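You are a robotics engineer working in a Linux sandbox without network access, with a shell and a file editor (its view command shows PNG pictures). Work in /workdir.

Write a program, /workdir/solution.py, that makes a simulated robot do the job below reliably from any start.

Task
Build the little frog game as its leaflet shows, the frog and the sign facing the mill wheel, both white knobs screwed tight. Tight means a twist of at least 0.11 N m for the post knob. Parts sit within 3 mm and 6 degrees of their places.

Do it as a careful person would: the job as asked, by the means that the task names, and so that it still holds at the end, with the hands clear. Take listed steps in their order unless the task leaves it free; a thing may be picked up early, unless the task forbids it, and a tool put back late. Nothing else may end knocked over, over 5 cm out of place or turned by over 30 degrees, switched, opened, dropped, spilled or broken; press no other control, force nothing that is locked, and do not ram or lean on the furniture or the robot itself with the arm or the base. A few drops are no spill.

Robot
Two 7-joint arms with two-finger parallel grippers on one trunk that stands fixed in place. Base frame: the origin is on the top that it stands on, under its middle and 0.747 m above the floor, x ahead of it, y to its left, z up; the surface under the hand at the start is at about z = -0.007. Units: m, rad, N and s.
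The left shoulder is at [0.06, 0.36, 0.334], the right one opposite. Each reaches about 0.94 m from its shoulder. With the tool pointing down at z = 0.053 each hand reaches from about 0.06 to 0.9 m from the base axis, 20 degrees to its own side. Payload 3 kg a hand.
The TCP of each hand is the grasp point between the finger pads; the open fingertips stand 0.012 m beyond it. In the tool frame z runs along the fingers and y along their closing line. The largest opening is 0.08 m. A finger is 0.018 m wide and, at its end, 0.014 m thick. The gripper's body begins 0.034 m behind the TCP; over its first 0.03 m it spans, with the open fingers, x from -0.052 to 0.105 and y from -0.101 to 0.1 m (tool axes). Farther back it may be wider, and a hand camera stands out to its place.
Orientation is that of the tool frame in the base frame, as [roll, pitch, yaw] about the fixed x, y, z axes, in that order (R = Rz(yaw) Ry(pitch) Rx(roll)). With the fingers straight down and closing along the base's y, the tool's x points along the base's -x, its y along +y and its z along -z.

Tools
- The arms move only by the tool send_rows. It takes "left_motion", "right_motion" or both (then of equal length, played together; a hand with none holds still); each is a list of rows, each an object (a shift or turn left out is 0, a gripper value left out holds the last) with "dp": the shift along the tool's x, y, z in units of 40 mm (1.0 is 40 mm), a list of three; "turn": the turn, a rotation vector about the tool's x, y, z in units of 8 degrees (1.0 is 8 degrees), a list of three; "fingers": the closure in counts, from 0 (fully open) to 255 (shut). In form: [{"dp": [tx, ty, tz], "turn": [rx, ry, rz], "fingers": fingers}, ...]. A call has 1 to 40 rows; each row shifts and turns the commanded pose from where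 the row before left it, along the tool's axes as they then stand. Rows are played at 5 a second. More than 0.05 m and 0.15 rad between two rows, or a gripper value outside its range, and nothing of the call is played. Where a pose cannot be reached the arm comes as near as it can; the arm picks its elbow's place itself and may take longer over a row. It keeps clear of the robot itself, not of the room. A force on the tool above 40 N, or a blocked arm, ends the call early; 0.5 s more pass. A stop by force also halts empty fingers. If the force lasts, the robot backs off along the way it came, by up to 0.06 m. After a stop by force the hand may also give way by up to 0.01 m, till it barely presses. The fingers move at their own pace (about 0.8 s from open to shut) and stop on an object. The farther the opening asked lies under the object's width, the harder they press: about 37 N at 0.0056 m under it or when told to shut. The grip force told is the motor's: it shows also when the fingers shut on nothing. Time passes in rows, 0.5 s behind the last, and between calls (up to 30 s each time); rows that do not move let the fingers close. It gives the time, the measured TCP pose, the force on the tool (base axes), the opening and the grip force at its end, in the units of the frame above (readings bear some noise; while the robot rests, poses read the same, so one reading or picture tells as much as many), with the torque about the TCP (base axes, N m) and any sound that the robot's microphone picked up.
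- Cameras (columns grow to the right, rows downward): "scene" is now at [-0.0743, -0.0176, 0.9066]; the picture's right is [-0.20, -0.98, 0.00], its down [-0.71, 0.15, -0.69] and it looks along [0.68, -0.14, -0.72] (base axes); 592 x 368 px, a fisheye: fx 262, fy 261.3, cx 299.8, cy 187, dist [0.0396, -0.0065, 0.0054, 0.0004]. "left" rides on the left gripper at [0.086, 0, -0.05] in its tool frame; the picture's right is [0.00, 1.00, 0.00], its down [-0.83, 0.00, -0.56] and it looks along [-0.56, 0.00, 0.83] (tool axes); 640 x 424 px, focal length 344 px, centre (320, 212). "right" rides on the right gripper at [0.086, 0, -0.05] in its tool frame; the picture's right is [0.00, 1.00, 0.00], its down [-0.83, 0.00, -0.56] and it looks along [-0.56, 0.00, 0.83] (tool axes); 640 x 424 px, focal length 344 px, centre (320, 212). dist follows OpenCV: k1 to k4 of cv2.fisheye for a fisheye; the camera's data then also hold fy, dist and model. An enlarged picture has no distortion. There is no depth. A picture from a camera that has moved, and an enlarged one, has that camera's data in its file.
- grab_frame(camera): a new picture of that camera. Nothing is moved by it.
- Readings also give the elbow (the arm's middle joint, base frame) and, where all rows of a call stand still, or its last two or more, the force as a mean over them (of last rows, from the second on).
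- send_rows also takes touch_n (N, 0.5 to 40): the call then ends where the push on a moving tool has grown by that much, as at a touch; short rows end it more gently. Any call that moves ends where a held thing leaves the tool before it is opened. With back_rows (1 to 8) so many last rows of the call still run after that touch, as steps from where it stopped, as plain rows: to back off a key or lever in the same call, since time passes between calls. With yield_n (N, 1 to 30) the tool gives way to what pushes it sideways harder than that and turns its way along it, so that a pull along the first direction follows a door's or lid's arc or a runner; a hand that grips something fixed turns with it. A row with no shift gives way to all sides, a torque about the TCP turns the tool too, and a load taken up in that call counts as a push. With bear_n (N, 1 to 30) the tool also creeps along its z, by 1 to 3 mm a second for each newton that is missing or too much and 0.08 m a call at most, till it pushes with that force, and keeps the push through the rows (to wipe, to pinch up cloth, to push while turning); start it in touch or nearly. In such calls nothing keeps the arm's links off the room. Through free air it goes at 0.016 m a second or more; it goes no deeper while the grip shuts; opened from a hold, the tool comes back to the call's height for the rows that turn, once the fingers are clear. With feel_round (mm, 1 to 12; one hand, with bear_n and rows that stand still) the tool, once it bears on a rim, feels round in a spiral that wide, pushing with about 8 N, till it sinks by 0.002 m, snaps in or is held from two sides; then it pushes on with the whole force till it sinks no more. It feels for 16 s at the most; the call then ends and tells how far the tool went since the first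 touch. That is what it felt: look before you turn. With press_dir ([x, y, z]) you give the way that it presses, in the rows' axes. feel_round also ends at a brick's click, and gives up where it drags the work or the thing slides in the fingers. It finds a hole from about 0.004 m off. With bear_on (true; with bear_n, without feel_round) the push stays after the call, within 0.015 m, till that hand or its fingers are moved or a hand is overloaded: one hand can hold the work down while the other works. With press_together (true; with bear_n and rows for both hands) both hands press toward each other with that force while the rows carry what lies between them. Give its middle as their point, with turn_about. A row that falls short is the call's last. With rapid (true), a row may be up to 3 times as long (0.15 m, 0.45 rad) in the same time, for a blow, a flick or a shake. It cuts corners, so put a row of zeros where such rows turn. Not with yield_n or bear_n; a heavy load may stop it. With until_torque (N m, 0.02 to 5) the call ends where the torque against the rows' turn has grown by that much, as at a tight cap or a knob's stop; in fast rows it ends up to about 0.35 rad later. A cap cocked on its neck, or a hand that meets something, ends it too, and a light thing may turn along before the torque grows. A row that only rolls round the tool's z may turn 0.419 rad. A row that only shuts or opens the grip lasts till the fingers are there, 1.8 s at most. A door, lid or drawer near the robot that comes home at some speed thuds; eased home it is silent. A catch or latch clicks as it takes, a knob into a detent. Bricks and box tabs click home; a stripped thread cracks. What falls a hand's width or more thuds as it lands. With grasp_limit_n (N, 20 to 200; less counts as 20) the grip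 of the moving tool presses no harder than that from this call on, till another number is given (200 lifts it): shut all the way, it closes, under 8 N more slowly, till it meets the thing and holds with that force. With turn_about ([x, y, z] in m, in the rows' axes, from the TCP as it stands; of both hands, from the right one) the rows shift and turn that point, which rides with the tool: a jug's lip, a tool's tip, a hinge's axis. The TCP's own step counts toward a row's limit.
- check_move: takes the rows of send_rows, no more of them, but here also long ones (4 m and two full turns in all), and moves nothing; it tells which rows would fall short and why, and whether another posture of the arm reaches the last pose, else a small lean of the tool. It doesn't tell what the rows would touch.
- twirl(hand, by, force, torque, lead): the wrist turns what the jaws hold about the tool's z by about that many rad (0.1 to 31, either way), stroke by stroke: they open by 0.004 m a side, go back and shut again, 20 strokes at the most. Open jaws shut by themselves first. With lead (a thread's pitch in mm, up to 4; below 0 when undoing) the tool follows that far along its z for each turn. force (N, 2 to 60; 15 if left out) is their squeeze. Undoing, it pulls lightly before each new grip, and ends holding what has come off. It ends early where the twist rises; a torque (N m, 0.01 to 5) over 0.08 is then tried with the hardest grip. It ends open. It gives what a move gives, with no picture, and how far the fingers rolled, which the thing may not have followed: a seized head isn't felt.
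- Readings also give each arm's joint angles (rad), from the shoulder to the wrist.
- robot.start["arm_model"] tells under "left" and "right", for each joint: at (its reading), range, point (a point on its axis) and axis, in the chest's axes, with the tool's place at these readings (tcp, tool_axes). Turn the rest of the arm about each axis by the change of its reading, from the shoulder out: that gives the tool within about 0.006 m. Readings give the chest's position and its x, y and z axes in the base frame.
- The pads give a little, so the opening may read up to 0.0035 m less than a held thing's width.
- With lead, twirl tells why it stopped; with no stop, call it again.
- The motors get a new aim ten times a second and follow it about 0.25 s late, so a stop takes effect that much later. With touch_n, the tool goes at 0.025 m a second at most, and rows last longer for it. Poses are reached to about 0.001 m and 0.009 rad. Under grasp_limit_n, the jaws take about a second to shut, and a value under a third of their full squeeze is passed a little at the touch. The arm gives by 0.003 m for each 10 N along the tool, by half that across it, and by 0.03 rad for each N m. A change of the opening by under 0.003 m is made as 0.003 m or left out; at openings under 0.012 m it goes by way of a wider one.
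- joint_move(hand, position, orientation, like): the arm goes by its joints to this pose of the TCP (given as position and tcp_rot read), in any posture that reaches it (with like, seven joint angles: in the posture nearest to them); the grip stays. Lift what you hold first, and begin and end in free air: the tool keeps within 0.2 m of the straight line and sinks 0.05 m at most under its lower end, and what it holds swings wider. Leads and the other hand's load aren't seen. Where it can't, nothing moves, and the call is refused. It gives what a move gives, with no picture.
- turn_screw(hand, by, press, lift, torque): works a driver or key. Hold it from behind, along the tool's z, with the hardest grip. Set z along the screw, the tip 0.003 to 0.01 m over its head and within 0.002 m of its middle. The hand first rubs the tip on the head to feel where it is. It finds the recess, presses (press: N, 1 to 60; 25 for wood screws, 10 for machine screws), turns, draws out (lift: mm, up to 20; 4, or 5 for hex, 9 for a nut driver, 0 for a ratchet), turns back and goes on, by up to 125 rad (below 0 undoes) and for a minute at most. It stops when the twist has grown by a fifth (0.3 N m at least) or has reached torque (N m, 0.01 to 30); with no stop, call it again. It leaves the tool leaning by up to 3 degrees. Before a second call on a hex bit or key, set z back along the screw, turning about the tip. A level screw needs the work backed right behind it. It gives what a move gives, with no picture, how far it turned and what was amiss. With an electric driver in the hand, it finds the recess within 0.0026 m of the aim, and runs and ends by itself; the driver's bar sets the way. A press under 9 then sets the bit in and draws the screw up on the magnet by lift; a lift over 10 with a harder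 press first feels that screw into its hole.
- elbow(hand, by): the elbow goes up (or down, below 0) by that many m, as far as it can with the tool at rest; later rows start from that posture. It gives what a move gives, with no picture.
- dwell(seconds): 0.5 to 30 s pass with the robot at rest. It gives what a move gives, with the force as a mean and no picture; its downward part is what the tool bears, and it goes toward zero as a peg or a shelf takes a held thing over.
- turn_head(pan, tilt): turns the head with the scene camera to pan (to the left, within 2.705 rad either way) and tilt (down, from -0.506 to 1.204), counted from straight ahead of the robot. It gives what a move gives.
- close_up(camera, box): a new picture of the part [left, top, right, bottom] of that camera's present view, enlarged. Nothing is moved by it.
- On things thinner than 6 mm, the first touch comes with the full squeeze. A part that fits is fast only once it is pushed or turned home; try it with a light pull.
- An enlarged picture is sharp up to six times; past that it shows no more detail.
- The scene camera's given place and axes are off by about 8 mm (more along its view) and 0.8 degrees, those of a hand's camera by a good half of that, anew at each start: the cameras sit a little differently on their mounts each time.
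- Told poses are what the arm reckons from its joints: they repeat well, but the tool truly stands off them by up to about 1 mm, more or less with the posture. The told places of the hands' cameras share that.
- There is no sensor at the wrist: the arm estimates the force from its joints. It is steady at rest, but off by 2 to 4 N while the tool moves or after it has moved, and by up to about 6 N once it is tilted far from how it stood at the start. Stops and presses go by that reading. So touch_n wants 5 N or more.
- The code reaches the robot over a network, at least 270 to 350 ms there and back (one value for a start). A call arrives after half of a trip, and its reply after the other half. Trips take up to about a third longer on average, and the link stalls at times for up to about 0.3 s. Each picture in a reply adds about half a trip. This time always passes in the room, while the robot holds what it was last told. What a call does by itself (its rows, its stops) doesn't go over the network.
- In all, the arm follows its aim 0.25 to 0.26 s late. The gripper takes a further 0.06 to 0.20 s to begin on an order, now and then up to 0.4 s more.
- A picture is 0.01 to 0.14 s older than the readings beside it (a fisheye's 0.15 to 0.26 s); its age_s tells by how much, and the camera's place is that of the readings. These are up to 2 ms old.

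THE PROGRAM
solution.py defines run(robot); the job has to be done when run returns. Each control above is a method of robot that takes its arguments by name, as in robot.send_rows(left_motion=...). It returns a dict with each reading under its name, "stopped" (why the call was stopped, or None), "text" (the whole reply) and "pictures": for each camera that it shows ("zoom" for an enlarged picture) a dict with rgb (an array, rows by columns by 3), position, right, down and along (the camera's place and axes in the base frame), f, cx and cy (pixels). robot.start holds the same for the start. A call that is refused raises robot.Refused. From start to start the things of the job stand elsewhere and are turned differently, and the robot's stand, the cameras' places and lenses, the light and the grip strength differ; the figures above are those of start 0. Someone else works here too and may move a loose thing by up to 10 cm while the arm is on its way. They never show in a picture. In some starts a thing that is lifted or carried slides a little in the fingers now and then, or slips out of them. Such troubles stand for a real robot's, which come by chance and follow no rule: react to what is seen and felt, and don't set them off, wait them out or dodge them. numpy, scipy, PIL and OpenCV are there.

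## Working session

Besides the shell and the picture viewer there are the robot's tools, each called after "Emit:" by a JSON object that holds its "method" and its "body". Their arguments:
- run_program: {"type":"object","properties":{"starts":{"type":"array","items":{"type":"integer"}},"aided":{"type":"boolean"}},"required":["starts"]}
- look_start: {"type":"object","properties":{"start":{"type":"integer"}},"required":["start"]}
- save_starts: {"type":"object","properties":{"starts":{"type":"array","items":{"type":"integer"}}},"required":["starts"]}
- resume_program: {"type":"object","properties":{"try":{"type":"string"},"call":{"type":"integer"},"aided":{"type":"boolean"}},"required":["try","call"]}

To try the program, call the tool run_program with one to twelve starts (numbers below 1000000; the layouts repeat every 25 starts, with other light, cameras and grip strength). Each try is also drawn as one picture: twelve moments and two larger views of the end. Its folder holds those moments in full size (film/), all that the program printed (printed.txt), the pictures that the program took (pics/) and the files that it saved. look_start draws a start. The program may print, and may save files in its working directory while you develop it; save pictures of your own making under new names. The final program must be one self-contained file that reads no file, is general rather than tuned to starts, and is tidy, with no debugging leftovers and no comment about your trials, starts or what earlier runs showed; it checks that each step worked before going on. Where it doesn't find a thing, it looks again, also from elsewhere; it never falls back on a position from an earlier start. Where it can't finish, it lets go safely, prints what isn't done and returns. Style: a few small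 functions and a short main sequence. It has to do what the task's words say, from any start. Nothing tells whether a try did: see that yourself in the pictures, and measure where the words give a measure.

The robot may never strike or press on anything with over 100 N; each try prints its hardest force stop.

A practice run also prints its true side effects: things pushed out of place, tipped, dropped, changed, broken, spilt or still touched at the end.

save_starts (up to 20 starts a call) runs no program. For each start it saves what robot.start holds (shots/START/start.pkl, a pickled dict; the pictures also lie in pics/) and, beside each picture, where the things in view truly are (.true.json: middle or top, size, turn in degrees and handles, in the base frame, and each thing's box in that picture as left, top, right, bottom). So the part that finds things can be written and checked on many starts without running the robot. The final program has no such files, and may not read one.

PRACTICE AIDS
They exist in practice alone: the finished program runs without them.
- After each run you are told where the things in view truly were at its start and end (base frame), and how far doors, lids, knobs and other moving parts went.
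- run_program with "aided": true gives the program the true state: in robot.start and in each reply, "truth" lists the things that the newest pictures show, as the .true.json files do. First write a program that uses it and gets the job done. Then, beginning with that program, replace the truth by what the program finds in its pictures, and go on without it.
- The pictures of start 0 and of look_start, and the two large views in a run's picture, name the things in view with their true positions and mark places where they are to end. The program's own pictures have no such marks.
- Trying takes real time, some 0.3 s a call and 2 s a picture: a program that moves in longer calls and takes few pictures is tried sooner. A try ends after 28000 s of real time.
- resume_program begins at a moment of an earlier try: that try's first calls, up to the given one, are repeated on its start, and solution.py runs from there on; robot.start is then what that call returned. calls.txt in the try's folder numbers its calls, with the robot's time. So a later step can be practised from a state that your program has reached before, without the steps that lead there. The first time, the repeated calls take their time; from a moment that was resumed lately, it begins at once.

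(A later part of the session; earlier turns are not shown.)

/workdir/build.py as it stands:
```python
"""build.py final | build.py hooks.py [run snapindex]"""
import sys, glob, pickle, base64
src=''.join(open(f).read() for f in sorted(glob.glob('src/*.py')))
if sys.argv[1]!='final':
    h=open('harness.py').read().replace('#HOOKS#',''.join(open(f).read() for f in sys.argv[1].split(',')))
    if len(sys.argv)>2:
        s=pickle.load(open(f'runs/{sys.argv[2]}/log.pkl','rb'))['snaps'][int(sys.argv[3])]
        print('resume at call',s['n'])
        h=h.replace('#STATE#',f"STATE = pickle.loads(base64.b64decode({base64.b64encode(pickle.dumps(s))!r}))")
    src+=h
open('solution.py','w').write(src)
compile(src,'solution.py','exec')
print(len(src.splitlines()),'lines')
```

```bash
cd /workdir && cat src/f_survey.py src/g_plan.py
```

```text
# ---------------------------------------------------------------- finding the case, adjusting the cameras

class Trouble(Exception):
    """A step did not go as planned."""


def attempt(step, bench, *arguments):
    """Does a step and tells whether it went without trouble."""
    try:
        step(bench, *arguments)
    except (Trouble, bench.robot.Refused) as trouble:
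        print(f"Trouble: {trouble}.")
        return False
    return True


def find_case(bench):
    view = bench.look("scene", (0.35, 0.05, 0.05), 0.42)
    known = bench.case.pose is not None
    table = bench.table if known else 0.0
    height = table + CASE.shape.core[2]
    spots = coloured_spots([view], CASE.shape.colours[0], [(0.1, 0.7), (-0.4, 0.5), (height, height)], 10 * MM)
    slack = ON_TABLE if known else (0.03, 0.03, 0.01, 0.02, 0.02, 0.3)
    fits = [refine(CASE.shape, guess, [view], reach=20 * MM, slack=slack)
            for guess in guesses(CASE.shape, CASE.usual, [view], spots, table)[:12]]
    pose, score = best_fit(fits)
    if score < 0.35:
        raise Trouble("the case is not to be seen")
    bench.case.pose = pose


def calibrate(bench, arm):
    """Looks at the case from four sides and works out how the hand's camera sits on its mount."""
    deck, sights = shift(z=DECK * MM), []
    centre = (bench.case.pose @ deck)[:3, 3]
    for yaw, tilt in ((10, 8), (90, 0), (170, 12), (90, 36)):
        arm.move(bench.aimed(arm, centre, yaw, tilt, 0.36))
        view = bench.look(arm.name, centre, 0.17, doubt=1e-6)
        rough, _ = refine(CASE.shape, bench.case.pose, [view], (), 25 * MM, (0.03, 0.03, 0.02, 0.01, 0.01, 0.05))
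        seen, score = refine(CASE.shape, rough, [view], reach=4 * MM)
        if score > 0.6:
            sights.append((view.pose, inv(view.pose) @ seen @ deck))
    arm.move(arm.park)
    if len(sights) < 3:
        raise Trouble(f"the {arm.name} camera does not show the case well")

    def case_pose(x):
        return frame(x[6:9]) @ turn("z", np.degrees(x[9]))

    def misses(x):
        gaps = [untwist(inv(case_pose(x) @ deck) @ eye @ twist(x[:6]) @ seen) for eye, seen in sights]
        return np.r_[np.ravel(gaps / np.repeat((0.3 * MM, 0.002), 3)), x[:6] / 0.01]

    rough = bench.case.pose
    start = np.r_[np.zeros(6), rough[:3, 3], np.arctan2(rough[1, 0], rough[0, 0])]
    best = least_squares(misses, start, x_scale=MM, loss="soft_l1").x
    bench.mounts[arm.name] = bench.mounts[arm.name] @ twist(best[:6])
    bench.case.pose = case_pose(best)


def get_ready(bench):
    """Parks the arms where they see the table, and ties all three cameras to the case."""
    bench.robot.turn_head(pan=0.05, tilt=1.1)
    for arm in bench.arms.values():
        arm.move(at_height(arm.aim, 0.4), arm.park)
    bench.lenses["scene"] = bench.robot.grab_frame(camera="scene")["pictures"]["scene"]
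    find_case(bench)
    rough = bench.case.pose
    for arm in bench.arms.values():
        calibrate(bench, arm)
    view = bench.look("scene", bench.case.middle, 0.2, doubt=1e-6)
    seen, score = refine(CASE.shape, rough, [view], reach=8 * MM)
    if score < 0.6:
        raise Trouble("the scene camera does not show the case well")
    bench.mounts["scene"] = bench.mounts["scene"] @ inv(view.pose) @ bench.case.pose @ inv(seen) @ view.pose


def track_case(bench):
    """Follows the case if it has been moved."""
    view = bench.look("scene", bench.case.middle, 0.2, doubt=1e-6)
    pose, score = refine(CASE.shape, bench.case.pose, [view], bench.bodies(bench.case), 4 * MM, ON_TABLE)
    before = bench.case.pose
    if score < 0.6:
        find_case(bench)
    else:
        bench.case.pose = pose
    for seat in bench.seats:
        if seat.part:
            seat.part.pose = bench.case.pose @ inv(before) @ seat.part.pose


# ---------------------------------------------------------------- finding the parts

PATCH = 0.18


def patches(bench):
    """The middles of the patches of table that are searched, those beside the case first."""
    offsets = [(0.04, 0.27), (0.04, -0.27), (0, 0)]
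    offsets += [(x, y) for y in (-0.2, 0.2, -0.45, 0.45, 0) for x in (-0.1, 0.16)]
    return [(*(bench.case.pose[:2, 3] + offset), bench.table + 0.03) for offset in offsets]


def from_afar(bench, point):
    """Pictures of a patch from the head and from the nearer parked hand."""
    hand = "left" if point[1] > bench.case.pose[1, 3] else "right"
    return [bench.look("scene", point, PATCH + 0.02, 1.2 * MM), bench.look(hand, point, PATCH - 0.01, 1.2 * MM)]


def from_above(bench, point):
    """Pictures of a patch from a hand that goes over it."""
    arm, views = bench.arms["left" if point[1] > bench.case.pose[1, 3] else "right"], []
    for tilt in (10, 45):
        tool = at_height(bench.aimed(arm, point, 70, tilt, 0.42), 0.32)
        arm.move(shift(x=max(0, 0.38 - tool[0, 3])) @ tool)
        views.append(bench.look(arm.name, point, PATCH + 0.02, MM))
    arm.move(arm.park)
    return views


def search(bench, part, downs, perch, point, views):
    """The pose of the part that best explains the pictures of a patch, and its score."""
    shape, others, eyes = part.kind.shape, bench.bodies(part), [view.pose for view in views]
    region = [(point[0] - PATCH, point[0] + PATCH), (point[1] - PATCH, point[1] + PATCH),
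              (bench.table + 3 * MM, bench.table + 0.115 + perch)]
    spots = coloured_spots(views, shape.colours[0], region, shape.grain)
    spots = spots[np.any([in_plain_sight(spots, eye, others, shape.colours[0]) for eye in eyes], axis=0)]
    on_case = (abs(apply(inv(bench.case.pose), spots)[:, :2]) < CASE.shape.bounds[1, :2]).all(1)
    starts = [seat.goal @ way for seat in bench.empty_seats()[:1] if seat.kind is part.kind
              for way in part.kind.look_alikes]
    starts += guesses(shape, downs, views, spots, bench.table + on_case * DECK * MM, perch)[:300]
    fits, tried = [], []
    for start in starts:
        core = apply(start, shape.core)
        fresh = len(tried) < 24 and sum(np.linalg.norm(core - old) < 4 * shape.grain for old in tried) < 8
        if fresh and share_in_sight(shape, start, eyes, others) > 0.35:
            tried.append(core)
            pose, score = refine(shape, start, views, others, 2.2 * shape.grain)
            doubts = sum(kind is part.kind and misfit(kind, pose, old) < 8 * MM for kind, old in bench.mirages)
            fits.append((pose, score * min(1, 1.6 * share_in_sight(shape, pose, eyes, others)) - 0.06 * doubts))
    return best_fit(fits)


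def hunt(bench, part, pictures, keen):
    """Searches for a part where it is likeliest first; if keen, in the end everywhere and in any attitude."""
    points = patches(bench)
    near = points[:3] if part.lost_at is None else [(*part.lost_at[:2], bench.table + 0.03)]
    usual, fallen, anyhow = part.kind.usual, part.kind.fallen, any_way_up(part.kind)
    rounds = [(from_afar, near[:2], usual, 0.78), (from_afar, near, [*usual, *fallen], 0.76 if keen else 0.66)]
    if keen:
        rounds += [(from_afar, near, anyhow, 0.7), (from_above, near, anyhow, 0.64),
                   (from_afar, points, [*usual, *fallen], 0.62), (from_above, points[:3], anyhow, 0.5)]
    fits = []
    for source, where, downs, enough in rounds:
        perch = 0.04 if downs is anyhow else 0.01
        fits = [(pose, score + 0.02) for pose, score in fits]
        fits += [search(bench, part, downs, perch, point, pictures(source, point)) for point in where]
        pose, score = best_fit(fits)
        if score > enough:
            return bench.settled(part.kind, pose)
    return None


def survey(bench, wanted=None):
    """Checks where the loose parts are, and searches for those that are not where they were."""
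    track_case(bench)
    points = patches(bench)
    pictures = functools.cache(lambda source, point: source(bench, point))

    def pictures_of(part):
        return pictures(from_afar, min(points, key=lambda p: max(np.abs(part.middle - p).max(), PATCH - 0.05)))

    for part in bench.loose():
        if part.pose is not None:
            pose, score = refine(part.kind.shape, part.pose, pictures_of(part), bench.bodies(part), 4 * MM)
            if score < (0.55 if misfit(part.kind, pose, part.pose) < 4 * MM else 0.78):
                part.lose()
            else:
                part.pose = bench.settled(part.kind, pose)
    for part in bench.loose():
        if part.pose is None:
            part.pose = hunt(bench, part, pictures, keen=part.kind is wanted)
    if bench.sign.pose is not None and bench.sign in bench.loose():
        bench.sign.pose = lettered_side_front(bench.sign.pose, pictures_of(bench.sign), bench.bodies(bench.sign))


def find_props(bench):
    """Finds the leaflets, and the board and the rack by the parts that stand in them."""
    bench.props = []
    survey(bench)
    view = bench.look("scene", (0.5, 0.05, 0.1), 0.62)
    height = bench.table + LEAFLET.shape.core[2]
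    spots = coloured_spots([view], LEAFLET.shape.colours[0], [(0.4, 0.85), (-0.6, 0.7), (height, height)], 15 * MM)
    fits = [refine(LEAFLET.shape, guess, [view], bench.bodies(), 30 * MM, ON_TABLE)
            for guess in guesses(LEAFLET.shape, LEAFLET.usual, [view], spots, bench.table)[:16]]
    for pose, score in sorted(fits, key=lambda fit: -fit[1]):
        leaflet = Thing(LEAFLET, pose)
        if score > 0.45 and all(np.linalg.norm(leaflet.middle - prop.middle) > 0.3 for prop in bench.props):
            bench.props.append(leaflet)
    stands = [(BOARD, [(WHEEL, 0, -5), (SUN, 55, 65), (BRIDGE, 55, -71), (BRIDGE, -55, -71)]),
              (RACK, [(SIGN, 0, 60), (SIDE, 0, -60)])]
    for kind, seats in stands:
        starts = [shift(*part.pose[:2, 3], bench.table) @ turn("z", heading(part.pose)) @ way @ shift(-x * MM, -y * MM)
                  for seated, x, y in seats for part in bench.things() if part.kind is seated for way in BOTH_WAYS]
        if starts:
            views = from_afar(bench, np.mean(starts, 0)[:3, 3])
            fits = [refine(kind.shape, start, views, bench.bodies(), 4 * MM, ON_TABLE) for start in starts]
            support = [score + 0.3 * sum(apart(pose, start) < 8 * MM for start in starts) for pose, score in fits]
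            bench.props.append(Thing(kind, fits[np.argmax(support)][0]))


# ---------------------------------------------------------------- choosing grips and paths

FAR = 30 * MM
STANDOFF = 45 * MM


@dataclass(eq=False)
class Hold:
    """An arm holding a part by a grip at a pose, and how wide the fingers may open there."""
    arm: Arm
    grip: Grip
    pose: np.ndarray
    opening: float
    cost: float

    @property
    def tool(self):
        return self.pose @ self.grip.pose


def total_cost(way):
    return sum(hold.cost for hold in way)


def gap_to(cloud, pose, boxes):
    """How far boxes at that pose stay from the points."""
    local = apply(inv(pose), cloud)
    local = local[((local > boxes.min((0, 1)) - FAR) & (local < boxes.max((0, 1)) + FAR)).all(1), None]
    return np.maximum(boxes[:, 0] - local, local - boxes[:, 1]).max(2).min(initial=FAR)


def clearance(bench, cloud, pose, boxes):
    """How far boxes at that pose stay from the points and from the table."""
    height = pose[2, 3] + (boxes * pose[2, :3]).min(1).sum(1).min() - bench.table
    return height if height < 0 else min(height, gap_to(cloud, pose, boxes))


def swept_hand(opening):
    """The room taken by a hand that comes and goes along its fingers."""
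    return hand_boxes(opening) - [(0, 0, STANDOFF), (0, 0, 0)]


def forearm_clear(cloud, arm, tool):
    return gap_to(cloud[cloud[:, 2] > tool[2, 3]], arm.forearm(tool), FOREARM.bounds[None]) > 10 * MM


def route(bench, arm, end):
    """The lowest way to the end on which the hand and its load pass well over everything."""
    load = arm.load
    cloud, hand = bench.cloud(load, bench.other(arm).load), hand_boxes(arm.opening)

    def clear(tool):
        return clearance(bench, cloud, tool, hand) > 0.02 and forearm_clear(cloud, arm, tool) and (
            not load or clearance(bench, cloud, tool @ inv(arm.grip.pose), load.kind.shape.bounds[None]) > 0.02)

    for height in np.arange(min(arm.aim[2, 3], end[2, 3], 0.4), 0.42, 0.02):
        bends = [at_height(arm.aim, height), at_height(end, height)]
        if all(map(clear, [*bends, *arm.between(bends, swing=0.25)])):
            break
    return [*bends, end]


def holds_at(bench, part, poses, grips, gaps=(10 * MM,), without=()):
    """The ways in which an arm can hold the part at one of the poses, the best first."""
    everything, found = bench.cloud(part, *without), []
    for pose in poses:
        cloud = everything[np.linalg.norm(everything - pose[:3, 3], axis=1) < 0.42]
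        for grip in grips:
            tool = pose @ grip.pose
            lean = 180 - slant(tool)
            if lean > 65:
                continue
            room, gap = max((min(clearance(bench, cloud, tool, swept_hand(grip.width + gap)), gap / 2), gap)
                            for gap in gaps)
            for arm in bench.arms.values():
                if room > 1.2 * MM and forearm_clear(cloud, arm, tool):
                    failures = sum(old.arm is arm and apart(old.tool, tool) < 0.012
                                   and angle_between(old.tool, tool) < 25 for old in bench.tried)
                    cost = grip.cost / 2 + (lean / 35) ** 2 + 5 * MM / room + arm.strain(tool) + failures
                    found.append(Hold(arm, grip, pose, grip.width + gap, cost))
    return sorted(found, key=lambda hold: hold.cost)


def stood_up(sign):
    """The poses through which the lying sign is tipped up on its lower edge."""
    tip = untwist(inv(sign.pose) @ frame(sign.pose[:3, 3], spanned(sign.pose[:3, 0], Z)))
    return [shift(z=5 * MM * share) @ sign.pose @ twist(tip * share) for share in np.linspace(0.1, 0.8, 8)]


def pick_ups(bench, part, grips=None, without=()):
    picks = holds_at(bench, part, [part.pose], grips or part.kind.grips, (7 * MM, 11 * MM, 16 * MM), without)
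    if part.kind is SIGN and slant(part.pose) > 30 and not grips:
        cloud = bench.cloud(part)
        picks = [pick for pick in picks if all(
            clearance(bench, cloud, pose @ pick.grip.pose, hand_boxes(pick.grip.width)) > MM for pose in stood_up(part))]
    return picks


def set_downs(bench, part, poses):
    return holds_at(bench, part, poses, [grip for grip in part.kind.grips if grip.final])


def reachable(way):
    """Whether each arm gets to its holds in turn."""
    for arm, holds in itertools.groupby(way, key=lambda hold: hold.arm):
        poses = []
        for hold in holds:
            above = at_height(hold.tool @ shift(z=-0.1), 0.22)
            poses += [above, hold.tool, above]
        if not arm.can_reach(*poses):
            return False
    return True


def best_way(ways):
    """The cheapest of the chains of holds that is in reach."""
    out_of_reach = set()
    hopeful = (way for way in sorted(ways, key=total_cost) if out_of_reach.isdisjoint(way))
    for way in itertools.islice(hopeful, 40):
        if reachable(way):
            return way
        out_of_reach.add(next((hold for hold in way[:-1] if not reachable([hold])), way[-1]))
    return None


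def direct_ways(picks, places):
    return [(pick, place) for pick in picks for place in places if pick.arm is place.arm and pick.grip is place.grip]


def gap_between_hands(first, second):
    """How far two hands with these grips on one part stay from each other."""
    if not 60 < slant(inv(first.pose) @ second.pose) < 155:
        return 0.0
    return min(gap_to(apply(a.pose, hand_shape(round(a.width / MM)).cloud), b.pose, swept_hand(b.width + 12 * MM))
               for a, b in ((first, second), (second, first)))


def meetings(bench, cloud, part, pick, place, gap):
    """Pairs of holds over the case, from either side, by which a part passes from one hand to the other."""
    giving, taking = pick.grip.pose[:3, 2], place.grip.pose[:3, 2]
    level = turn("z", 90 * pick.arm.side) @ inv(frame(axes=spanned(taking - giving, -taking - giving)))
    for height, yaw, roll in itertools.product((0.22, 0.28, 0.34), (0, -25, 25), (0, -25)):
        pose = shift(0.42, 0, height) @ turn("z", yaw) @ turn("y", roll) @ level @ frame(-pick.grip.pose[:3, 3])
        pair = [Hold(hold.arm, hold.grip, pose, hold.grip.width + 12 * MM, 4 * height + 20 * MM / gap)
                for hold in (pick, place)]
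        for hold in pair:
            hold.cost += hold.arm.strain(hold.tool) + (2 - slant(hold.tool) / 90) ** 2
        if clearance(bench, cloud, pose, part.kind.shape.bounds[None]) > 0.025 and all(
                clearance(bench, cloud, hold.tool, swept_hand(0.08)) > 0.025 for hold in pair):
            yield pair


def handover_ways(bench, part, picks, places):
    cloud, gaps, ways = bench.cloud(part), {}, []
    pairs = [(pick, place) for pick in picks for place in places if pick.arm is not place.arm]
    for pick, place in sorted(pairs, key=total_cost)[:5000]:
        key = id(pick.grip), id(place.grip)
        if key not in gaps:
            gaps[key] = gap_between_hands(pick.grip, place.grip)
        if gaps[key] > 12 * MM:
            ways += [(pick, *pair, place) for pair in meetings(bench, cloud, part, pick, place, gaps[key])]
        if len(ways) > 300:
            break
    return ways


def rough_grips(part):
    """Grips from above right across a part, for one that lies at an odd angle."""
    shape, found = part.kind.shape, []
    for along, spin, pitch in itertools.product((0, -0.25, 0.25), SPINS, (0, -25, 25)):
        point = apply(part.pose, shape.middle + along * shape.bounds[1, 0] * X)
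        tool = inv(part.pose) @ frame(point) @ spin @ DOWN @ turn("y", pitch)
        points = apply(inv(tool), shape.cloud)
        between = points[abs(points[:, 0]) < 10 * MM]
        low, high = between.min(0), between.max(0)
        width, top = high[1] - low[1], between[[between[:, 1].argmin(), between[:, 1].argmax()], 2].mean()
        if width < 0.062:
            found += [Grip(tool @ shift(0, low[1] + width / 2, min(top - depth, low[2] + 0.025)), width,
                           4 * abs(along) + (width + depth) / 0.01, final=False, play=width)
                      for depth in (0, 4 * MM, 8 * MM)]
    return found


def free_places(bench, part, attitude, arms):
    """Poses on the bare table, not far from the part, with room all round for a hand."""
    cloud = bench.cloud(part)[::10]
    spots = np.mgrid[0.18:0.58:0.02, -0.44:0.49:0.02].reshape(2, -1).T
    for arm in bench.arms.values():
        spots = spots[np.linalg.norm(spots - arm.shoulder[:2], axis=1) > 0.28]
    spots = spots[np.any([np.linalg.norm(spots - arm.shoulder[:2], axis=1) < 0.7 for arm in arms], axis=0)]
    attitude = frame(axes=attitude[:3, :3]) @ frame(-part.kind.shape.middle)
    body = apply(attitude, part.kind.shape.cloud)
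    low, tall = (cKDTree(points[:, :2]) for points in (cloud, cloud[cloud[:, 2] > bench.table + 0.04]))
    rated = []
    for spin in SPINS[::2]:
        footprint = spots[:, None] + apply(spin, body[::len(body) // 40])[:, :2]
        room = np.minimum(low.query(footprint)[0].min(1), tall.query(spots)[0] - 0.08)
        merit = np.minimum(room, 0.05) - 0.03 * np.linalg.norm(spots - part.middle[:2], axis=1)
        merit -= np.maximum(abs(footprint[..., 1]).max(1) - 0.48, 0)
        rated.append((merit.max(), shift(*spots[merit.argmax()], bench.table - body[:, 2].min()) @ spin @ attitude))
    best = max(merit for merit, _ in rated)
    return [pose for merit, pose in rated if merit > best - 0.02]


def way_to_stand_free(bench, part, picks):
    """How to stand the part up on the bare table, where it can be gripped anew."""
    handy = list({id(pick.grip): pick.grip for pick in picks if slant(pick.grip.pose) > 125}.values())[:40]
    places = free_places(bench, part, np.eye(4), bench.arms.values())
    return best_way(direct_ways(picks, holds_at(bench, part, places, handy)))


def way_to_lay_free(bench, part, picks):
    """How to get hold of the part anyhow, with an arm that also reaches the bare table."""
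    place = frame(free_places(bench, part, part.pose, bench.arms.values())[0][:3, 3])
    picks = picks + pick_ups(bench, part, rough_grips(part))
    for pick in picks:
        pick.cost += min(4, pick.arm.strain(place @ DOWN))
    return best_way([[pick] for pick in picks])


def way_along_rack(bench):
    """How to set the sign aside in the rack, so that a hand gets at the panel in front of it."""
    sign, poses = bench.sign, []
    for rack in [prop for prop in bench.props if prop.kind is RACK]:
        along, across, _ = apply(inv(sign.pose), rack.pose[:3, 3])
        poses += [sign.pose @ shift(along + x, y) for y in (0, np.copysign(0.12, across)) for x in (0.098, -0.098)]
        poses = [pose for pose in poses if gap_to(bench.cloud(sign, rack), pose, SIGN.shape.bounds[None]) > 8 * MM]
    poses = [pose for pose in poses if apart(pose, sign.pose) > 0.02]
    return best_way(direct_ways(pick_ups(bench, sign), set_downs(bench, sign, poses[:1])))


def choose(bench, parts, places):
    """The part that is easiest to bring to one of the places, and the way; by a single hand if need not be two."""
    picks = {part: pick_ups(bench, part) for part in parts}
    owner = {pick: part for part in parts for pick in picks[part]}
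    way = best_way(direct_ways(owner, places))
    if not way:
        way = best_way([way for part in parts for way in handover_ways(bench, part, picks[part], places)])
    return (owner[way[0]], way) if way else (max(parts, key=lambda part: len(picks[part])), None)


def finished_game(bench):
    """The parts as they will stand in the end."""
    sign = Thing(SIGN, next(seat.goal for seat in bench.seats if seat.kind is SIGN))
    return [Thing(seat.kind, seat.goal) for seat in leaflet_seats(bench.case, sign)]
```

```bash
cd /workdir && cat src/h_work.py harness.py hk_main.py hk_drop.py
```

```text
# ---------------------------------------------------------------- looking at a part closely

SNUG = (2 * MM, 2 * MM, 2 * MM, 0.004, 0.004, 0.006)
LOOSE = (5 * MM, 5 * MM, 5 * MM, 0.1, 0.1, 0.1)
PINCHED = (5 * MM, 0.7 * MM, 5 * MM, 0.006, 0.1, 0.006)


def look_closely(bench, arm, part, earlier):
    """Corrects the part's pose by a new picture from the hand and the earlier ones."""
    shape, others = part.kind.shape, bench.bodies(part)
    views = [*earlier, bench.look(arm.name, part.middle, shape.radius + 0.025)]
    pose, _ = refine(shape, part.pose, views, others)
    if slant(pose) < 3:
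        pose, _ = refine(shape, frame(pose[:3, 3]) @ turn("z", heading(pose)), views, others, 2 * MM, LEVEL)
    marks = agreement(shape, refine(shape, pose, views[-1:], others, 2 * MM)[0], views[-1], others)
    if marks.sum() < 0.45 * len(marks):
        bench.mirages.append((part.kind, part.pose))
        part.lose()
        raise Trouble(f"the {part.kind.name} is not where it was seen")
    part.pose = bench.settled(part.kind, pose)
    return views


def watch(bench, arm, part, pose, tool=None):
    """Brings an idle hand to where its camera sees the part at that pose, past the tool that holds it."""
    shape, cloud = part.kind.shape, bench.cloud(part)
    others = [(thing.kind.shape, thing.pose) for thing in bench.things(part)]
    others += [] if tool is None else [(hand_shape(round(bench.other(arm).opening / MM)), tool)]

    def cost(post):
        eye = post @ bench.eyes[arm.name]
        face_on = 0 if tool is None else abs(eye[:3, 2] @ tool[:3, 1])
        return arm.strain(post) / 2 - 3 * share_in_sight(shape, pose, [eye], others) - 2 * face_on

    posts = [bench.aimed(arm, apply(pose, shape.middle), *stance)
             for stance in itertools.product(range(30, 151, 20), (-15, -28), (0.36, 0.44))]
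    posts = [post for post in posts if clearance(bench, cloud, post, swept_hand(0.08)) >= FAR]
    post = next(filter(arm.can_reach, sorted(posts, key=cost)[:8]), None)
    if post is not None:
        arm.fingers(0.08)
        arm.move(*route(bench, arm, post))


def all_views(bench, part, anchor=None):
    """Pictures of the part from all three cameras, each corrected by how it shows the anchor."""
    views = []
    for camera in bench.lenses:
        view = bench.look(camera, part.middle - (0, 0, 0.015), part.kind.shape.radius + 0.04)
        view.doubt = 0.0006 * apart(view.pose, part.pose)
        if anchor:
            seen, score = refine(anchor.kind.shape, anchor.pose, [view], bench.bodies(anchor), 3 * MM, SNUG)
            view.pose = anchor.pose @ inv(seen) @ view.pose if score > 0.3 else view.pose
        views.append(view)
    return views


def check_hold(arm):
    if not arm.holds(arm.grip._replace(play=arm.grip.width)):
        part, arm.load = arm.load, None
        part.lose()
        raise Trouble(f"the {part.kind.name} slipped from the fingers")


def measure_hold(bench, arm, anchor=None):
    """Sees how the part lies in the fingers, where it may have slid or swung."""
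    check_hold(arm)
    part, grip = arm.load, arm.grip
    views, fits = all_views(bench, part, anchor), []
    freedom = (PINCHED, grip.pose) if grip.width < 15 * MM else (LOOSE,)
    for swing, slide in itertools.product((0, -12, 12, -25, 25), (0, 8 * MM)):
        start = arm.tool @ turn("y", swing) @ shift(z=slide) @ inv(grip.pose)
        pose, score = refine(part.kind.shape, start, views, bench.bodies(part), 5 * MM, *freedom)
        fits.append((pose, score + 0.05 * (not fits)))
        if score > 0.72:
            break
    pose, score = best_fit(fits)
    if score < 0.35:
        raise Trouble(f"the {part.kind.name} cannot be made out in the fingers")
    part.pose, arm.grip = pose, grip._replace(pose=inv(pose) @ arm.tool)


def sits_in(bench, seat, part):
    """Looks whether the part sits in the seat, the right way round."""
    kind, others = part.kind, bench.bodies(part)
    part.pose = seat.goal
    views = all_views(bench, part, seat.anchor)
    pose, score = best_fit([refine(kind.shape, seat.goal @ way, views, others, 5 * MM, LOOSE)
                            for way in kind.look_alikes])
    part.pose = lettered_side_front(pose, views, others) if kind is SIGN else pose
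    if score < 0.45 or misfit(kind, part.pose, seat.goal) > 3.5 * MM:
        part.lose()
    return part.pose is not None


# ---------------------------------------------------------------- taking and setting down

def travel(bench, arm, tool):
    """Takes the hand over everything to the pose; a low elbow may hold it up."""
    for _ in range(3):
        arrived = arm.move(*route(bench, arm, tool))
        if arm.load:
            check_hold(arm)
        arm.raise_elbow()
        if arrived:
            return
    raise Trouble(f"the {arm.name} hand was stopped on its way")


def back_off(arm, distance=0.06):
    arm.move(arm.aim @ shift(z=-distance), step=15 * MM)


def let_go(arm, distance=0.06):
    arm.load = None
    arm.fingers(max(arm.opening + 10 * MM, 14 * MM))
    back_off(arm, distance)


def close_in(arm, tool, name):
    """Slides the open fingers round a part, gently."""
    arm.move(tool @ shift(z=5 * MM - STANDOFF), tool, step=4 * MM, touch_n=8)
    if apart(arm.tool, tool) > 4 * MM:
        back_off(arm)
        raise Trouble(f"the fingers met something on their way to the {name}")


def take(bench, part, hold):
    """Grips the part where it lies, or where the other hand offers it."""
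    arm, grip, other = hold.arm, hold.grip, bench.other(hold.arm)
    arm.fingers(max(hold.opening, 14 * MM))
    views = [bench.look(camera, part.middle, part.kind.shape.radius + 0.03, MM)
             for camera in ["scene"] + [other.name] * (other.load is part)]
    travel(bench, arm, part.pose @ grip.pose @ shift(z=-0.11))
    views = look_closely(bench, arm, part, views)
    arm.move(part.pose @ grip.pose @ shift(z=-STANDOFF), step=15 * MM)
    look_closely(bench, arm, part, views)
    close_in(arm, part.pose @ grip.pose, part.kind.name)
    arm.fingers(0)
    if not arm.holds(grip):
        let_go(arm)
        raise Trouble(f"the fingers missed the {part.kind.name}")
    arm.load, arm.grip = part, grip
    if other.load is part:
        let_go(other, 0.12)
        travel(bench, other, other.park)
    else:
        if part.kind is SIGN and slant(part.pose) > 30 and grip.final:
            arm.move(*[pose @ grip.pose for pose in stood_up(part)], step=5 * MM, touch_n=15)
        arm.move(shift(z=STANDOFF) @ arm.aim, step=5 * MM, touch_n=15)
    check_hold(arm)


def fetch(bench, part, way):
    """Gets the part into the hand and the grip with which the way ends."""
    bench.tried += way
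    take(bench, part, way[0])
    if len(way) == 4:
        travel(bench, way[1].arm, way[1].tool)
        take(bench, part, way[2])


def lower(arm, goal, height, touch_n=7):
    """Brings the load slowly to that height over the goal, or till it touches."""
    return arm.move(shift(z=height) @ goal @ arm.grip.pose, step=2 * MM, touch_n=touch_n)


def set_aside(bench, part, way):
    arm, goal = way[-1].arm, way[-1].pose
    fetch(bench, part, way)
    travel(bench, arm, shift(z=0.03) @ goal @ arm.grip.pose)
    measure_hold(bench, arm)
    arm.move(shift(z=0.022) @ goal @ arm.grip.pose)
    lower(arm, goal, -1.5 * MM, touch_n=6)
    let_go(arm)


def lay_down(bench, arm):
    """Lays the load on the bare table, however it hangs in the fingers."""
    part = arm.load
    part.pose = arm.tool @ inv(arm.grip.pose)
    tools = [pose @ arm.grip.pose for pose in free_places(bench, part, DOWN @ inv(arm.grip.pose), [arm])]
    tool = next(filter(arm.can_reach, sorted(tools, key=arm.strain)), arm.aim)
    arm.move(*route(bench, arm, at_height(shift(z=0.02) @ tool, bench.table + part.kind.shape.radius)))
    check_hold(arm)
    arm.move(shift(z=bench.table + 0.014 - arm.aim[2, 3]) @ arm.aim, step=4 * MM, touch_n=6)
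    let_go(arm)
    part.lose()


def stand_back(bench):
    """Empties the hands and parks them."""
    for arm in sorted(bench.arms.values(), key=lambda arm: (bool(arm.load), -arm.aim[2, 3])):
        if arm.load:
            attempt(lay_down, bench, arm)
        if apart(arm.aim, arm.park) > 0.01:
            attempt(travel, bench, arm, arm.park)
        with contextlib.suppress(bench.robot.Refused):
            arm.untangle()
        if arm.opening < 0.07:
            arm.fingers(0.08)


# ---------------------------------------------------------------- filling the seats

TIGHT = 0.2
DITHER = [(0, 0), (0, 0), (1, 0), (-1, 0), (0, 1), (0, -1), (1, 1), (-1, -1), (1, -1), (-1, 1)]


def insert(bench, arm, goal, anchor):
    """Lowers the load into its seat, looks on the way whether it goes in, and lets go."""
    part, entry = arm.load, arm.load.kind.entry
    off_the_tall_post = frame(-0.01 * bench.case.pose[:3, 1] * (part.kind is SIDE))
    travel(bench, arm, off_the_tall_post @ shift(z=entry + 0.02) @ goal @ arm.grip.pose)
    watch(bench, bench.other(arm), part, shift(z=entry) @ goal, shift(z=entry) @ goal @ arm.grip.pose)
    measure_hold(bench, arm, anchor)
    for x, y in DITHER:
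        mark = anchor.pose @ shift(x * MM, y * MM) @ inv(anchor.pose) @ goal
        arm.move(shift(z=entry + 3 * MM) @ mark @ arm.grip.pose, step=5 * MM)
        measure_hold(bench, arm, anchor)
        arm.move(shift(z=entry + 2 * MM) @ mark @ arm.grip.pose)
        lower(arm, mark, entry - 4.5 * MM)
        measure_hold(bench, arm, anchor)
        if misfit(part.kind, part.pose, shift(z=entry - 6 * MM) @ goal) < 4 * MM:
            if part.kind is not KNOB:
                lower(arm, goal, -2 * MM, touch_n=12)
            let_go(arm)
            return
    raise Trouble(f"the {part.kind.name} does not go in")


def screw_tight(bench, knob, goal, arms):
    """Turns a knob that sits on its stud till it has twice stood the twist."""
    holds = holds_at(bench, knob, [shift(z=6 * MM) @ goal], FROM_THE_TOP)
    way = best_way([[hold] for hold in holds if hold.arm in arms])
    if not way:
        raise Trouble("the knob on its post is out of reach")
    arm, tool, stops = way[0].arm, way[0].tool, 0
    arm.fingers(0.046)
    travel(bench, arm, tool @ shift(z=-STANDOFF))
    close_in(arm, tool, "knob")
    for torque in [TIGHT] * 6 + [0.75 * TIGHT] * 2:
        reply = bench.robot.twirl(hand=arm.name, by=12, force=15, torque=torque, lead=1.0)
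        arm.start_afresh(reply)
        stops = stops + 1 if "torque" in (reply["stopped"] or "") else 0
        if stops == 2 or "nothing" in (reply["stopped"] or ""):
            break
        if arm.tool[2, 3] < tool[2, 3] - 7 * MM:
            arm.move(shift(z=2 * MM) @ arm.aim)
    back_off(arm)
    if stops < 2:
        knob.lose()
        raise Trouble("the knob did not come tight")


def clear_the_way(bench, part, places):
    """Moves the part, or the sign that stands in the hand's way, so that a better grip becomes possible."""
    sign = bench.sign
    if part.kind is SIDE and sign.pose is not None and direct_ways(pick_ups(bench, part, without=[sign]), places):
        if way := way_along_rack(bench):
            return set_aside(bench, sign, way)
    picks = pick_ups(bench, part)
    if part.kind in (FROG, KNOB) and (way := way_to_stand_free(bench, part, picks)):
        return set_aside(bench, part, way)
    way = way_to_lay_free(bench, part, picks)
    if not way:
        bench.mirages.append((part.kind, part.pose))
        part.lose()
        raise Trouble(f"the {part.kind.name} cannot be gripped")
    fetch(bench, part, way)
    return lay_down(bench, way[0].arm)


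def free_a_knob(bench):
    """Sets aside a knob that no hand would get at once the game is built; tells whether there was one."""
    for knob in bench.loose():
        if knob.kind is KNOB and knob.pose is not None:
            props = bench.props
            bench.props = props + finished_game(bench)
            shut_in = not best_way([[pick] for pick in pick_ups(bench, knob) if pick.cost < 5])
            bench.props = props
            if shut_in and (way := way_to_stand_free(bench, knob, pick_ups(bench, knob))):
                set_aside(bench, knob, way)
                return True
    return False


def fill(bench, seat):
    """One go at getting a part into the seat, or at making that possible."""
    kind = seat.kind
    survey(bench, kind)
    if kind in (SIDE, SIGN, SUN) and seat.tries < 4 and free_a_knob(bench):
        return
    parts = [part for part in bench.loose() if part.kind is kind and part.pose is not None]
    if not parts:
        raise Trouble(f"no {kind.name} is to be seen")
    part = min(parts, key=lambda part: misfit(kind, part.pose, seat.goal))
    arms = list(bench.arms.values())
    if misfit(kind, part.pose, seat.goal) > (8.5 if kind is KNOB else 3.5) * MM:
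        places = set_downs(bench, part, [seat.goal @ twin for twin in kind.twins])
        part, way = choose(bench, parts, places)
        if not way:
            clear_the_way(bench, part, places)
            return
        fetch(bench, part, way)
        insert(bench, way[-1].arm, way[-1].pose, seat.anchor)
        arms = [way[-1].arm]
    if kind is KNOB:
        screw_tight(bench, part, seat.goal, arms)
    if not sits_in(bench, seat, part):
        raise Trouble(f"the {kind.name} does not sit right")
    seat.part = part


def check_seats(bench):
    """Looks whether the fitted parts still sit in their seats, and from near by before giving one up."""
    track_case(bench)
    for seat in bench.seats:
        if seat.part and seat.anchor.pose is not None and not sits_in(bench, seat, seat.part):
            for arm in bench.arms.values():
                watch(bench, arm, seat.part, seat.goal)
            if not sits_in(bench, seat, seat.part):
                print(f"The {seat.kind.name} is no longer in its seat.")
                seat.part = None
            stand_back(bench)


def run(robot):
    bench = Bench(robot)
    if any(attempt(get_ready, bench) and attempt(find_props, bench) for _ in range(3)):
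        while bench.empty_seats() and (seat := bench.empty_seats()[0]).tries < 12:
            seat.tries += 1
            smooth = attempt(fill, bench, seat)
            stand_back(bench)
            if not smooth or not bench.empty_seats():
                attempt(check_seats, bench)
    missing = [seat.kind.name for seat in bench.empty_seats()]
    print(f"Not fitted: {', '.join(missing)}." if missing else "The frog game is built.")


# ================================================================ DEV HARNESS (never in the final file)
import pickle, time, traceback, base64
np.set_printoptions(precision=2, suppress=True, linewidth=170)
LOG, TRUTH = [], {}


def show(T):
    if T is None: return 'None'
    return f"{np.round(T[:3,3]*1000,1)} {np.round(Rotation.from_matrix(T[:3,:3]).as_euler('xyz',degrees=True),1)}"


def _strip(r):
    r = dict(r)
    if 'pictures' in r:
        r['pictures'] = {k: {a: b for a, b in p.items() if a != 'rgb'} for k, p in r['pictures'].items()}
    return r


class Recorder:
    def __init__(self, robot, n0=0):
        self._r, self.start, self.Refused, self.n, self.t = robot, robot.start, robot.Refused, n0, 0
        LOG.append((n0, 'start', {}, _strip(robot.start)))

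    def __getattr__(self, name):
        def call(**kw):
            self.n += 1
            try:
                r = getattr(self._r, name)(**kw)
            except self.Refused as e:
                note('REFUSED', name, e); LOG.append((self.n, name, kw, str(e))); raise
            LOG.append((self.n, name, kw, _strip(r)))
            self.t = r.get('time_s', self.t)
            if r.get('truth'): TRUTH['now'] = r['truth']
            extra = [l for l in r['text'].splitlines() if 'sound' in l.lower() or 'heard' in l.lower()]
            if name == 'twirl': note('   twirl', r.get('fingers rolled'), r.get('strokes'), r[kw['hand'] + '_position'])
            if r.get('stopped') or extra: note('   stop:', name, r.get('stopped'), *extra)
            return r
        return call


REC = None
NOTES = None
def note(*a):
    print(f"[{REC.n:4d} {REC.t:4.0f}s c{time.process_time():4.0f}]", *a, file=NOTES, flush=True)


def overlay(view, items, others=()):
    im = np.clip(view.rgb[:, :, ::-1] * 1.2, 0, 255).astype(np.uint8).copy()
    for sh, T in items:
        P, o, c = outline(sh, T, view, [x for x in others if x[1] is not T], limit=1500)
        for u in view.project(P)[0]:
            cv2.circle(im, (int(u[0] * 16), int(u[1] * 16)), 12, (255, 255, 0), -1, cv2.LINE_AA, 4)
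    return im


def snapshot(bench):
    kinds = lambda ts: [(t.kind.name, t.pose, t.lost_at) for t in ts]
    return dict(n=REC.n, mounts=dict(bench.mounts), eyes=bench.eyes,
                lenses={k: {**v, 'rgb': v['rgb'].shape} for k, v in bench.lenses.items()},
                case=bench.case.pose, parts=kinds(bench.parts), props=kinds(bench.props),
                seats=[bench.parts.index(s.part) if s.part else None for s in bench.seats],
                arms={n: {k: v for k, v in vars(a).items() if k not in ('robot', 'reply', 'load', 'grip')} for n, a in bench.arms.items()})


def restore(robot, s):
    kinds = {k.name: k for k in globals().values() if isinstance(k, Kind)}
    b = Bench.__new__(Bench)
    b.robot, b.mounts, b.eyes = robot, s['mounts'], s['eyes']
    b.lenses = {k: {**v, 'rgb': np.zeros(v['rgb'], np.uint8)} for k, v in s['lenses'].items()}
    b.case = Thing(CASE, s['case'])
    b.parts, b.props = ([Thing(kinds[n], p, f) for n, p, f in s[key]] for key in ('parts', 'props'))
    b.arms, b.tried, b.mirages, b.sign = {}, [], [], b.parts[0]
    b.seats = leaflet_seats(b.case, b.sign)
    for seat, k in zip(b.seats, s.get('seats', ())): seat.part = None if k is None else b.parts[k]
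    for t in b.parts + b.props: t.lost_at = None if isinstance(t.lost_at, bool) else t.lost_at
    for n, d in s['arms'].items():
        a = b.arms[n] = Arm.__new__(Arm); vars(a).update(d); a.robot, a.load, a.grip = robot, None, None
        a.shoulder = np.r_[a.shoulder[:2], 0.334]
    return b


def wrap(name, before=None, after=None):
    if name not in globals(): return
    f = globals()[name]
    def g(*a, **k):
        if before: before(*a, **k)
        r = f(*a, **k)
        if after: after(r, *a, **k)
        return r
    globals()[name] = g


SNAPS = []
STATE = None
#STATE#
real_run = globals().get('run')
#HOOKS#


def run(robot):
    global REC, NOTES
    NOTES = NOTES or open('notes.txt', 'w')
    REC = Recorder(robot, STATE['n'] if STATE else 0)
    try:
        dev_run(REC)
    except Exception:
        note(traceback.format_exc()); print('CRASH')
    pickle.dump(dict(log=LOG, snaps=SNAPS), open('log.pkl', 'wb'))
IMG, FITS = [], []
def _refine_hook(r, shape, start, views, others=(), *a, **k):
    IMG[:] = [(shape, r, views, others)]; FITS.append((shape, r))
wrap('refine', after=_refine_hook)
def _save(tag, items, views, others):
    ims = [overlay(v, items, others) for v in views]
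    ims = [cv2.resize(i, None, fx=424 / i.shape[0], fy=424 / i.shape[0], interpolation=cv2.INTER_AREA) for i in ims]
    cv2.imwrite(f'd{REC.n:04d}_{tag}.jpg', np.hstack([i[:, max(0, i.shape[1] // 2 - 240):i.shape[1] // 2 + 240] for i in ims]))
GOAL, PRE = [np.eye(4)], [None]
def always(name, before, after):
    f = globals()[name]
    def g(*a, **k):
        before(*a, **k)
        try: return f(*a, **k)
        finally: after(*a, **k)
    globals()[name] = g
def _pre(part):
    PRE[0] = part.pose; FITS.clear()
def _report(tag, part, goal, anchor, change=True):
    fits = [r for sh, r in FITS if sh is part.kind.shape]
    if not fits: return
    pose, score = best_fit(fits); _, _, views, others = IMG[0]
    pose = pose if part.pose is None else part.pose
    items = [(part.kind.shape, pose)] + ([(anchor.kind.shape, anchor.pose)] if anchor else [])
    _save(tag[0], items, views, list(others) + items[:1])
    note('  ', tag, show(inv(goal) @ pose), *(['ch', show(inv(PRE[0]) @ pose)] if change else []), round(score, 2), len(fits), 'LOST' * (part.pose is None))
LOAD = [None]
always('measure_hold', lambda b, arm, anchor=None: (LOAD.__setitem__(0, arm.load), _pre(arm.load)), lambda b, arm, anchor=None: _report('meas', LOAD[0], GOAL[0], anchor))
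always('sits_in', lambda b, seat, part: _pre(part), lambda b, seat, part: _report('sits ' + part.kind.name, part, seat.goal, seat.anchor, False))
def _looked(bench, arm, part, earlier):
    _, r, _, others = IMG[0]; pose = r[0] if part.pose is None else part.pose
    _save('l', [(part.kind.shape, pose)], [*earlier, IMG[0][2][-1]], others); note('   look', show(pose), 'ch', show(inv(PRE[0]) @ pose), round(r[1], 2))
always('look_closely', lambda b, a, p, e: _pre(p), _looked)
wrap('search', after=lambda r, b, part, downs, perch, point, views: b.props and note('  search', part.kind.name, len(downs), np.round(point[:2], 2), show(r[0]), round(r[1], 2)))
wrap('find_props', after=lambda r, b: [note('  at', t.kind.name, show(t.pose)) for t in (b.case, *b.parts, *b.props)])
wrap('take', before=lambda b, part, u: note('TAKE', part.kind.name, u.arm.name, 'cost', round(u.cost, 1), 'grip', show(u.grip.pose), 'lean', round(180 - slant(u.tool)), 'open', round(u.opening * 1000)),
     after=lambda r, b, part, u: note('   held', u.arm.opening))
def _goal(goal):
    GOAL[0] = goal; note('GOAL', show(goal))
wrap('insert', before=lambda b, arm, goal, anchor: _goal(goal)); wrap('set_aside', before=lambda b, part, way: (note('ASIDE'), _goal(way[-1].pose)))
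wrap('lay_down', before=lambda b, arm: note('LAY'))
wrap('watch', after=lambda r, b, arm, *a: note('   watch', arm.name, show(arm.tool)))
wrap('lower', after=lambda r, arm, goal, height, *a, **k: note('   lower', round(height * 1000, 1), r, 'at', show(inv(goal) @ arm.tool @ inv(arm.grip.pose)), 'F', LOG[-1][3][arm.name + '_ft_force']))
def _fill(b, seat):
    note('SNAP', len(SNAPS), seat.kind.name); SNAPS.append(snapshot(b))
wrap('fill', before=_fill)
import builtins, warnings
warnings.simplefilter('ignore')
def print(*a, **k):
    if k: return builtins.print(*a, **k)
    note('PRINT', *a); builtins.print(f'{REC.n}:', *a)
def dev_run(robot):
    if STATE:
        bench = restore(robot, STATE)
        globals().update(Bench=lambda robot: bench, get_ready=lambda b: None, find_props=lambda b: None)
    real_run(robot)
RNG = None
DROPS = {}
_move = Arm.move
def _dropping(self, *poses, step=0.035, **options):
    global RNG
    RNG = RNG or np.random.default_rng(int(self.robot.start['pictures']['scene']['rgb'].sum()) + SEED if self.robot.start.get('pictures') else 1)
    way = self.between([self.aim, *poses], step)
    if self.load and step == 0.035 and len(way) > 8 and not DROPS.get(id(self.load)):
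        DROPS[id(self.load)] = 1
        if RNG.random() < PDROP.get(self.load.kind.name, PDROP['']):
            k = RNG.integers(2, min(len(way), 39))
            rows = self.rows(way[:k + 1]); rows[self.name + '_motion'][k - 1]['fingers'] = int(max(0, 255 * (1 - (self.opening + 0.012) / 0.08)))
            note('DROP', self.load.kind.name, show(way[k] @ inv(self.grip.pose)))
            self.robot.send_rows(**rows)
            self.start_afresh(self.robot.send_rows(**{self.name + '_motion': [{'fingers': 255}]}))
            return False
    return _move(self, *poses, step=step, **options)
Arm.move = _dropping
PDROP, SEED = {'': 0.5}, 0
```

```bash
cd /workdir && python build.py hk_main.py && cp -r src src_012
```

```text
1830 lines
```

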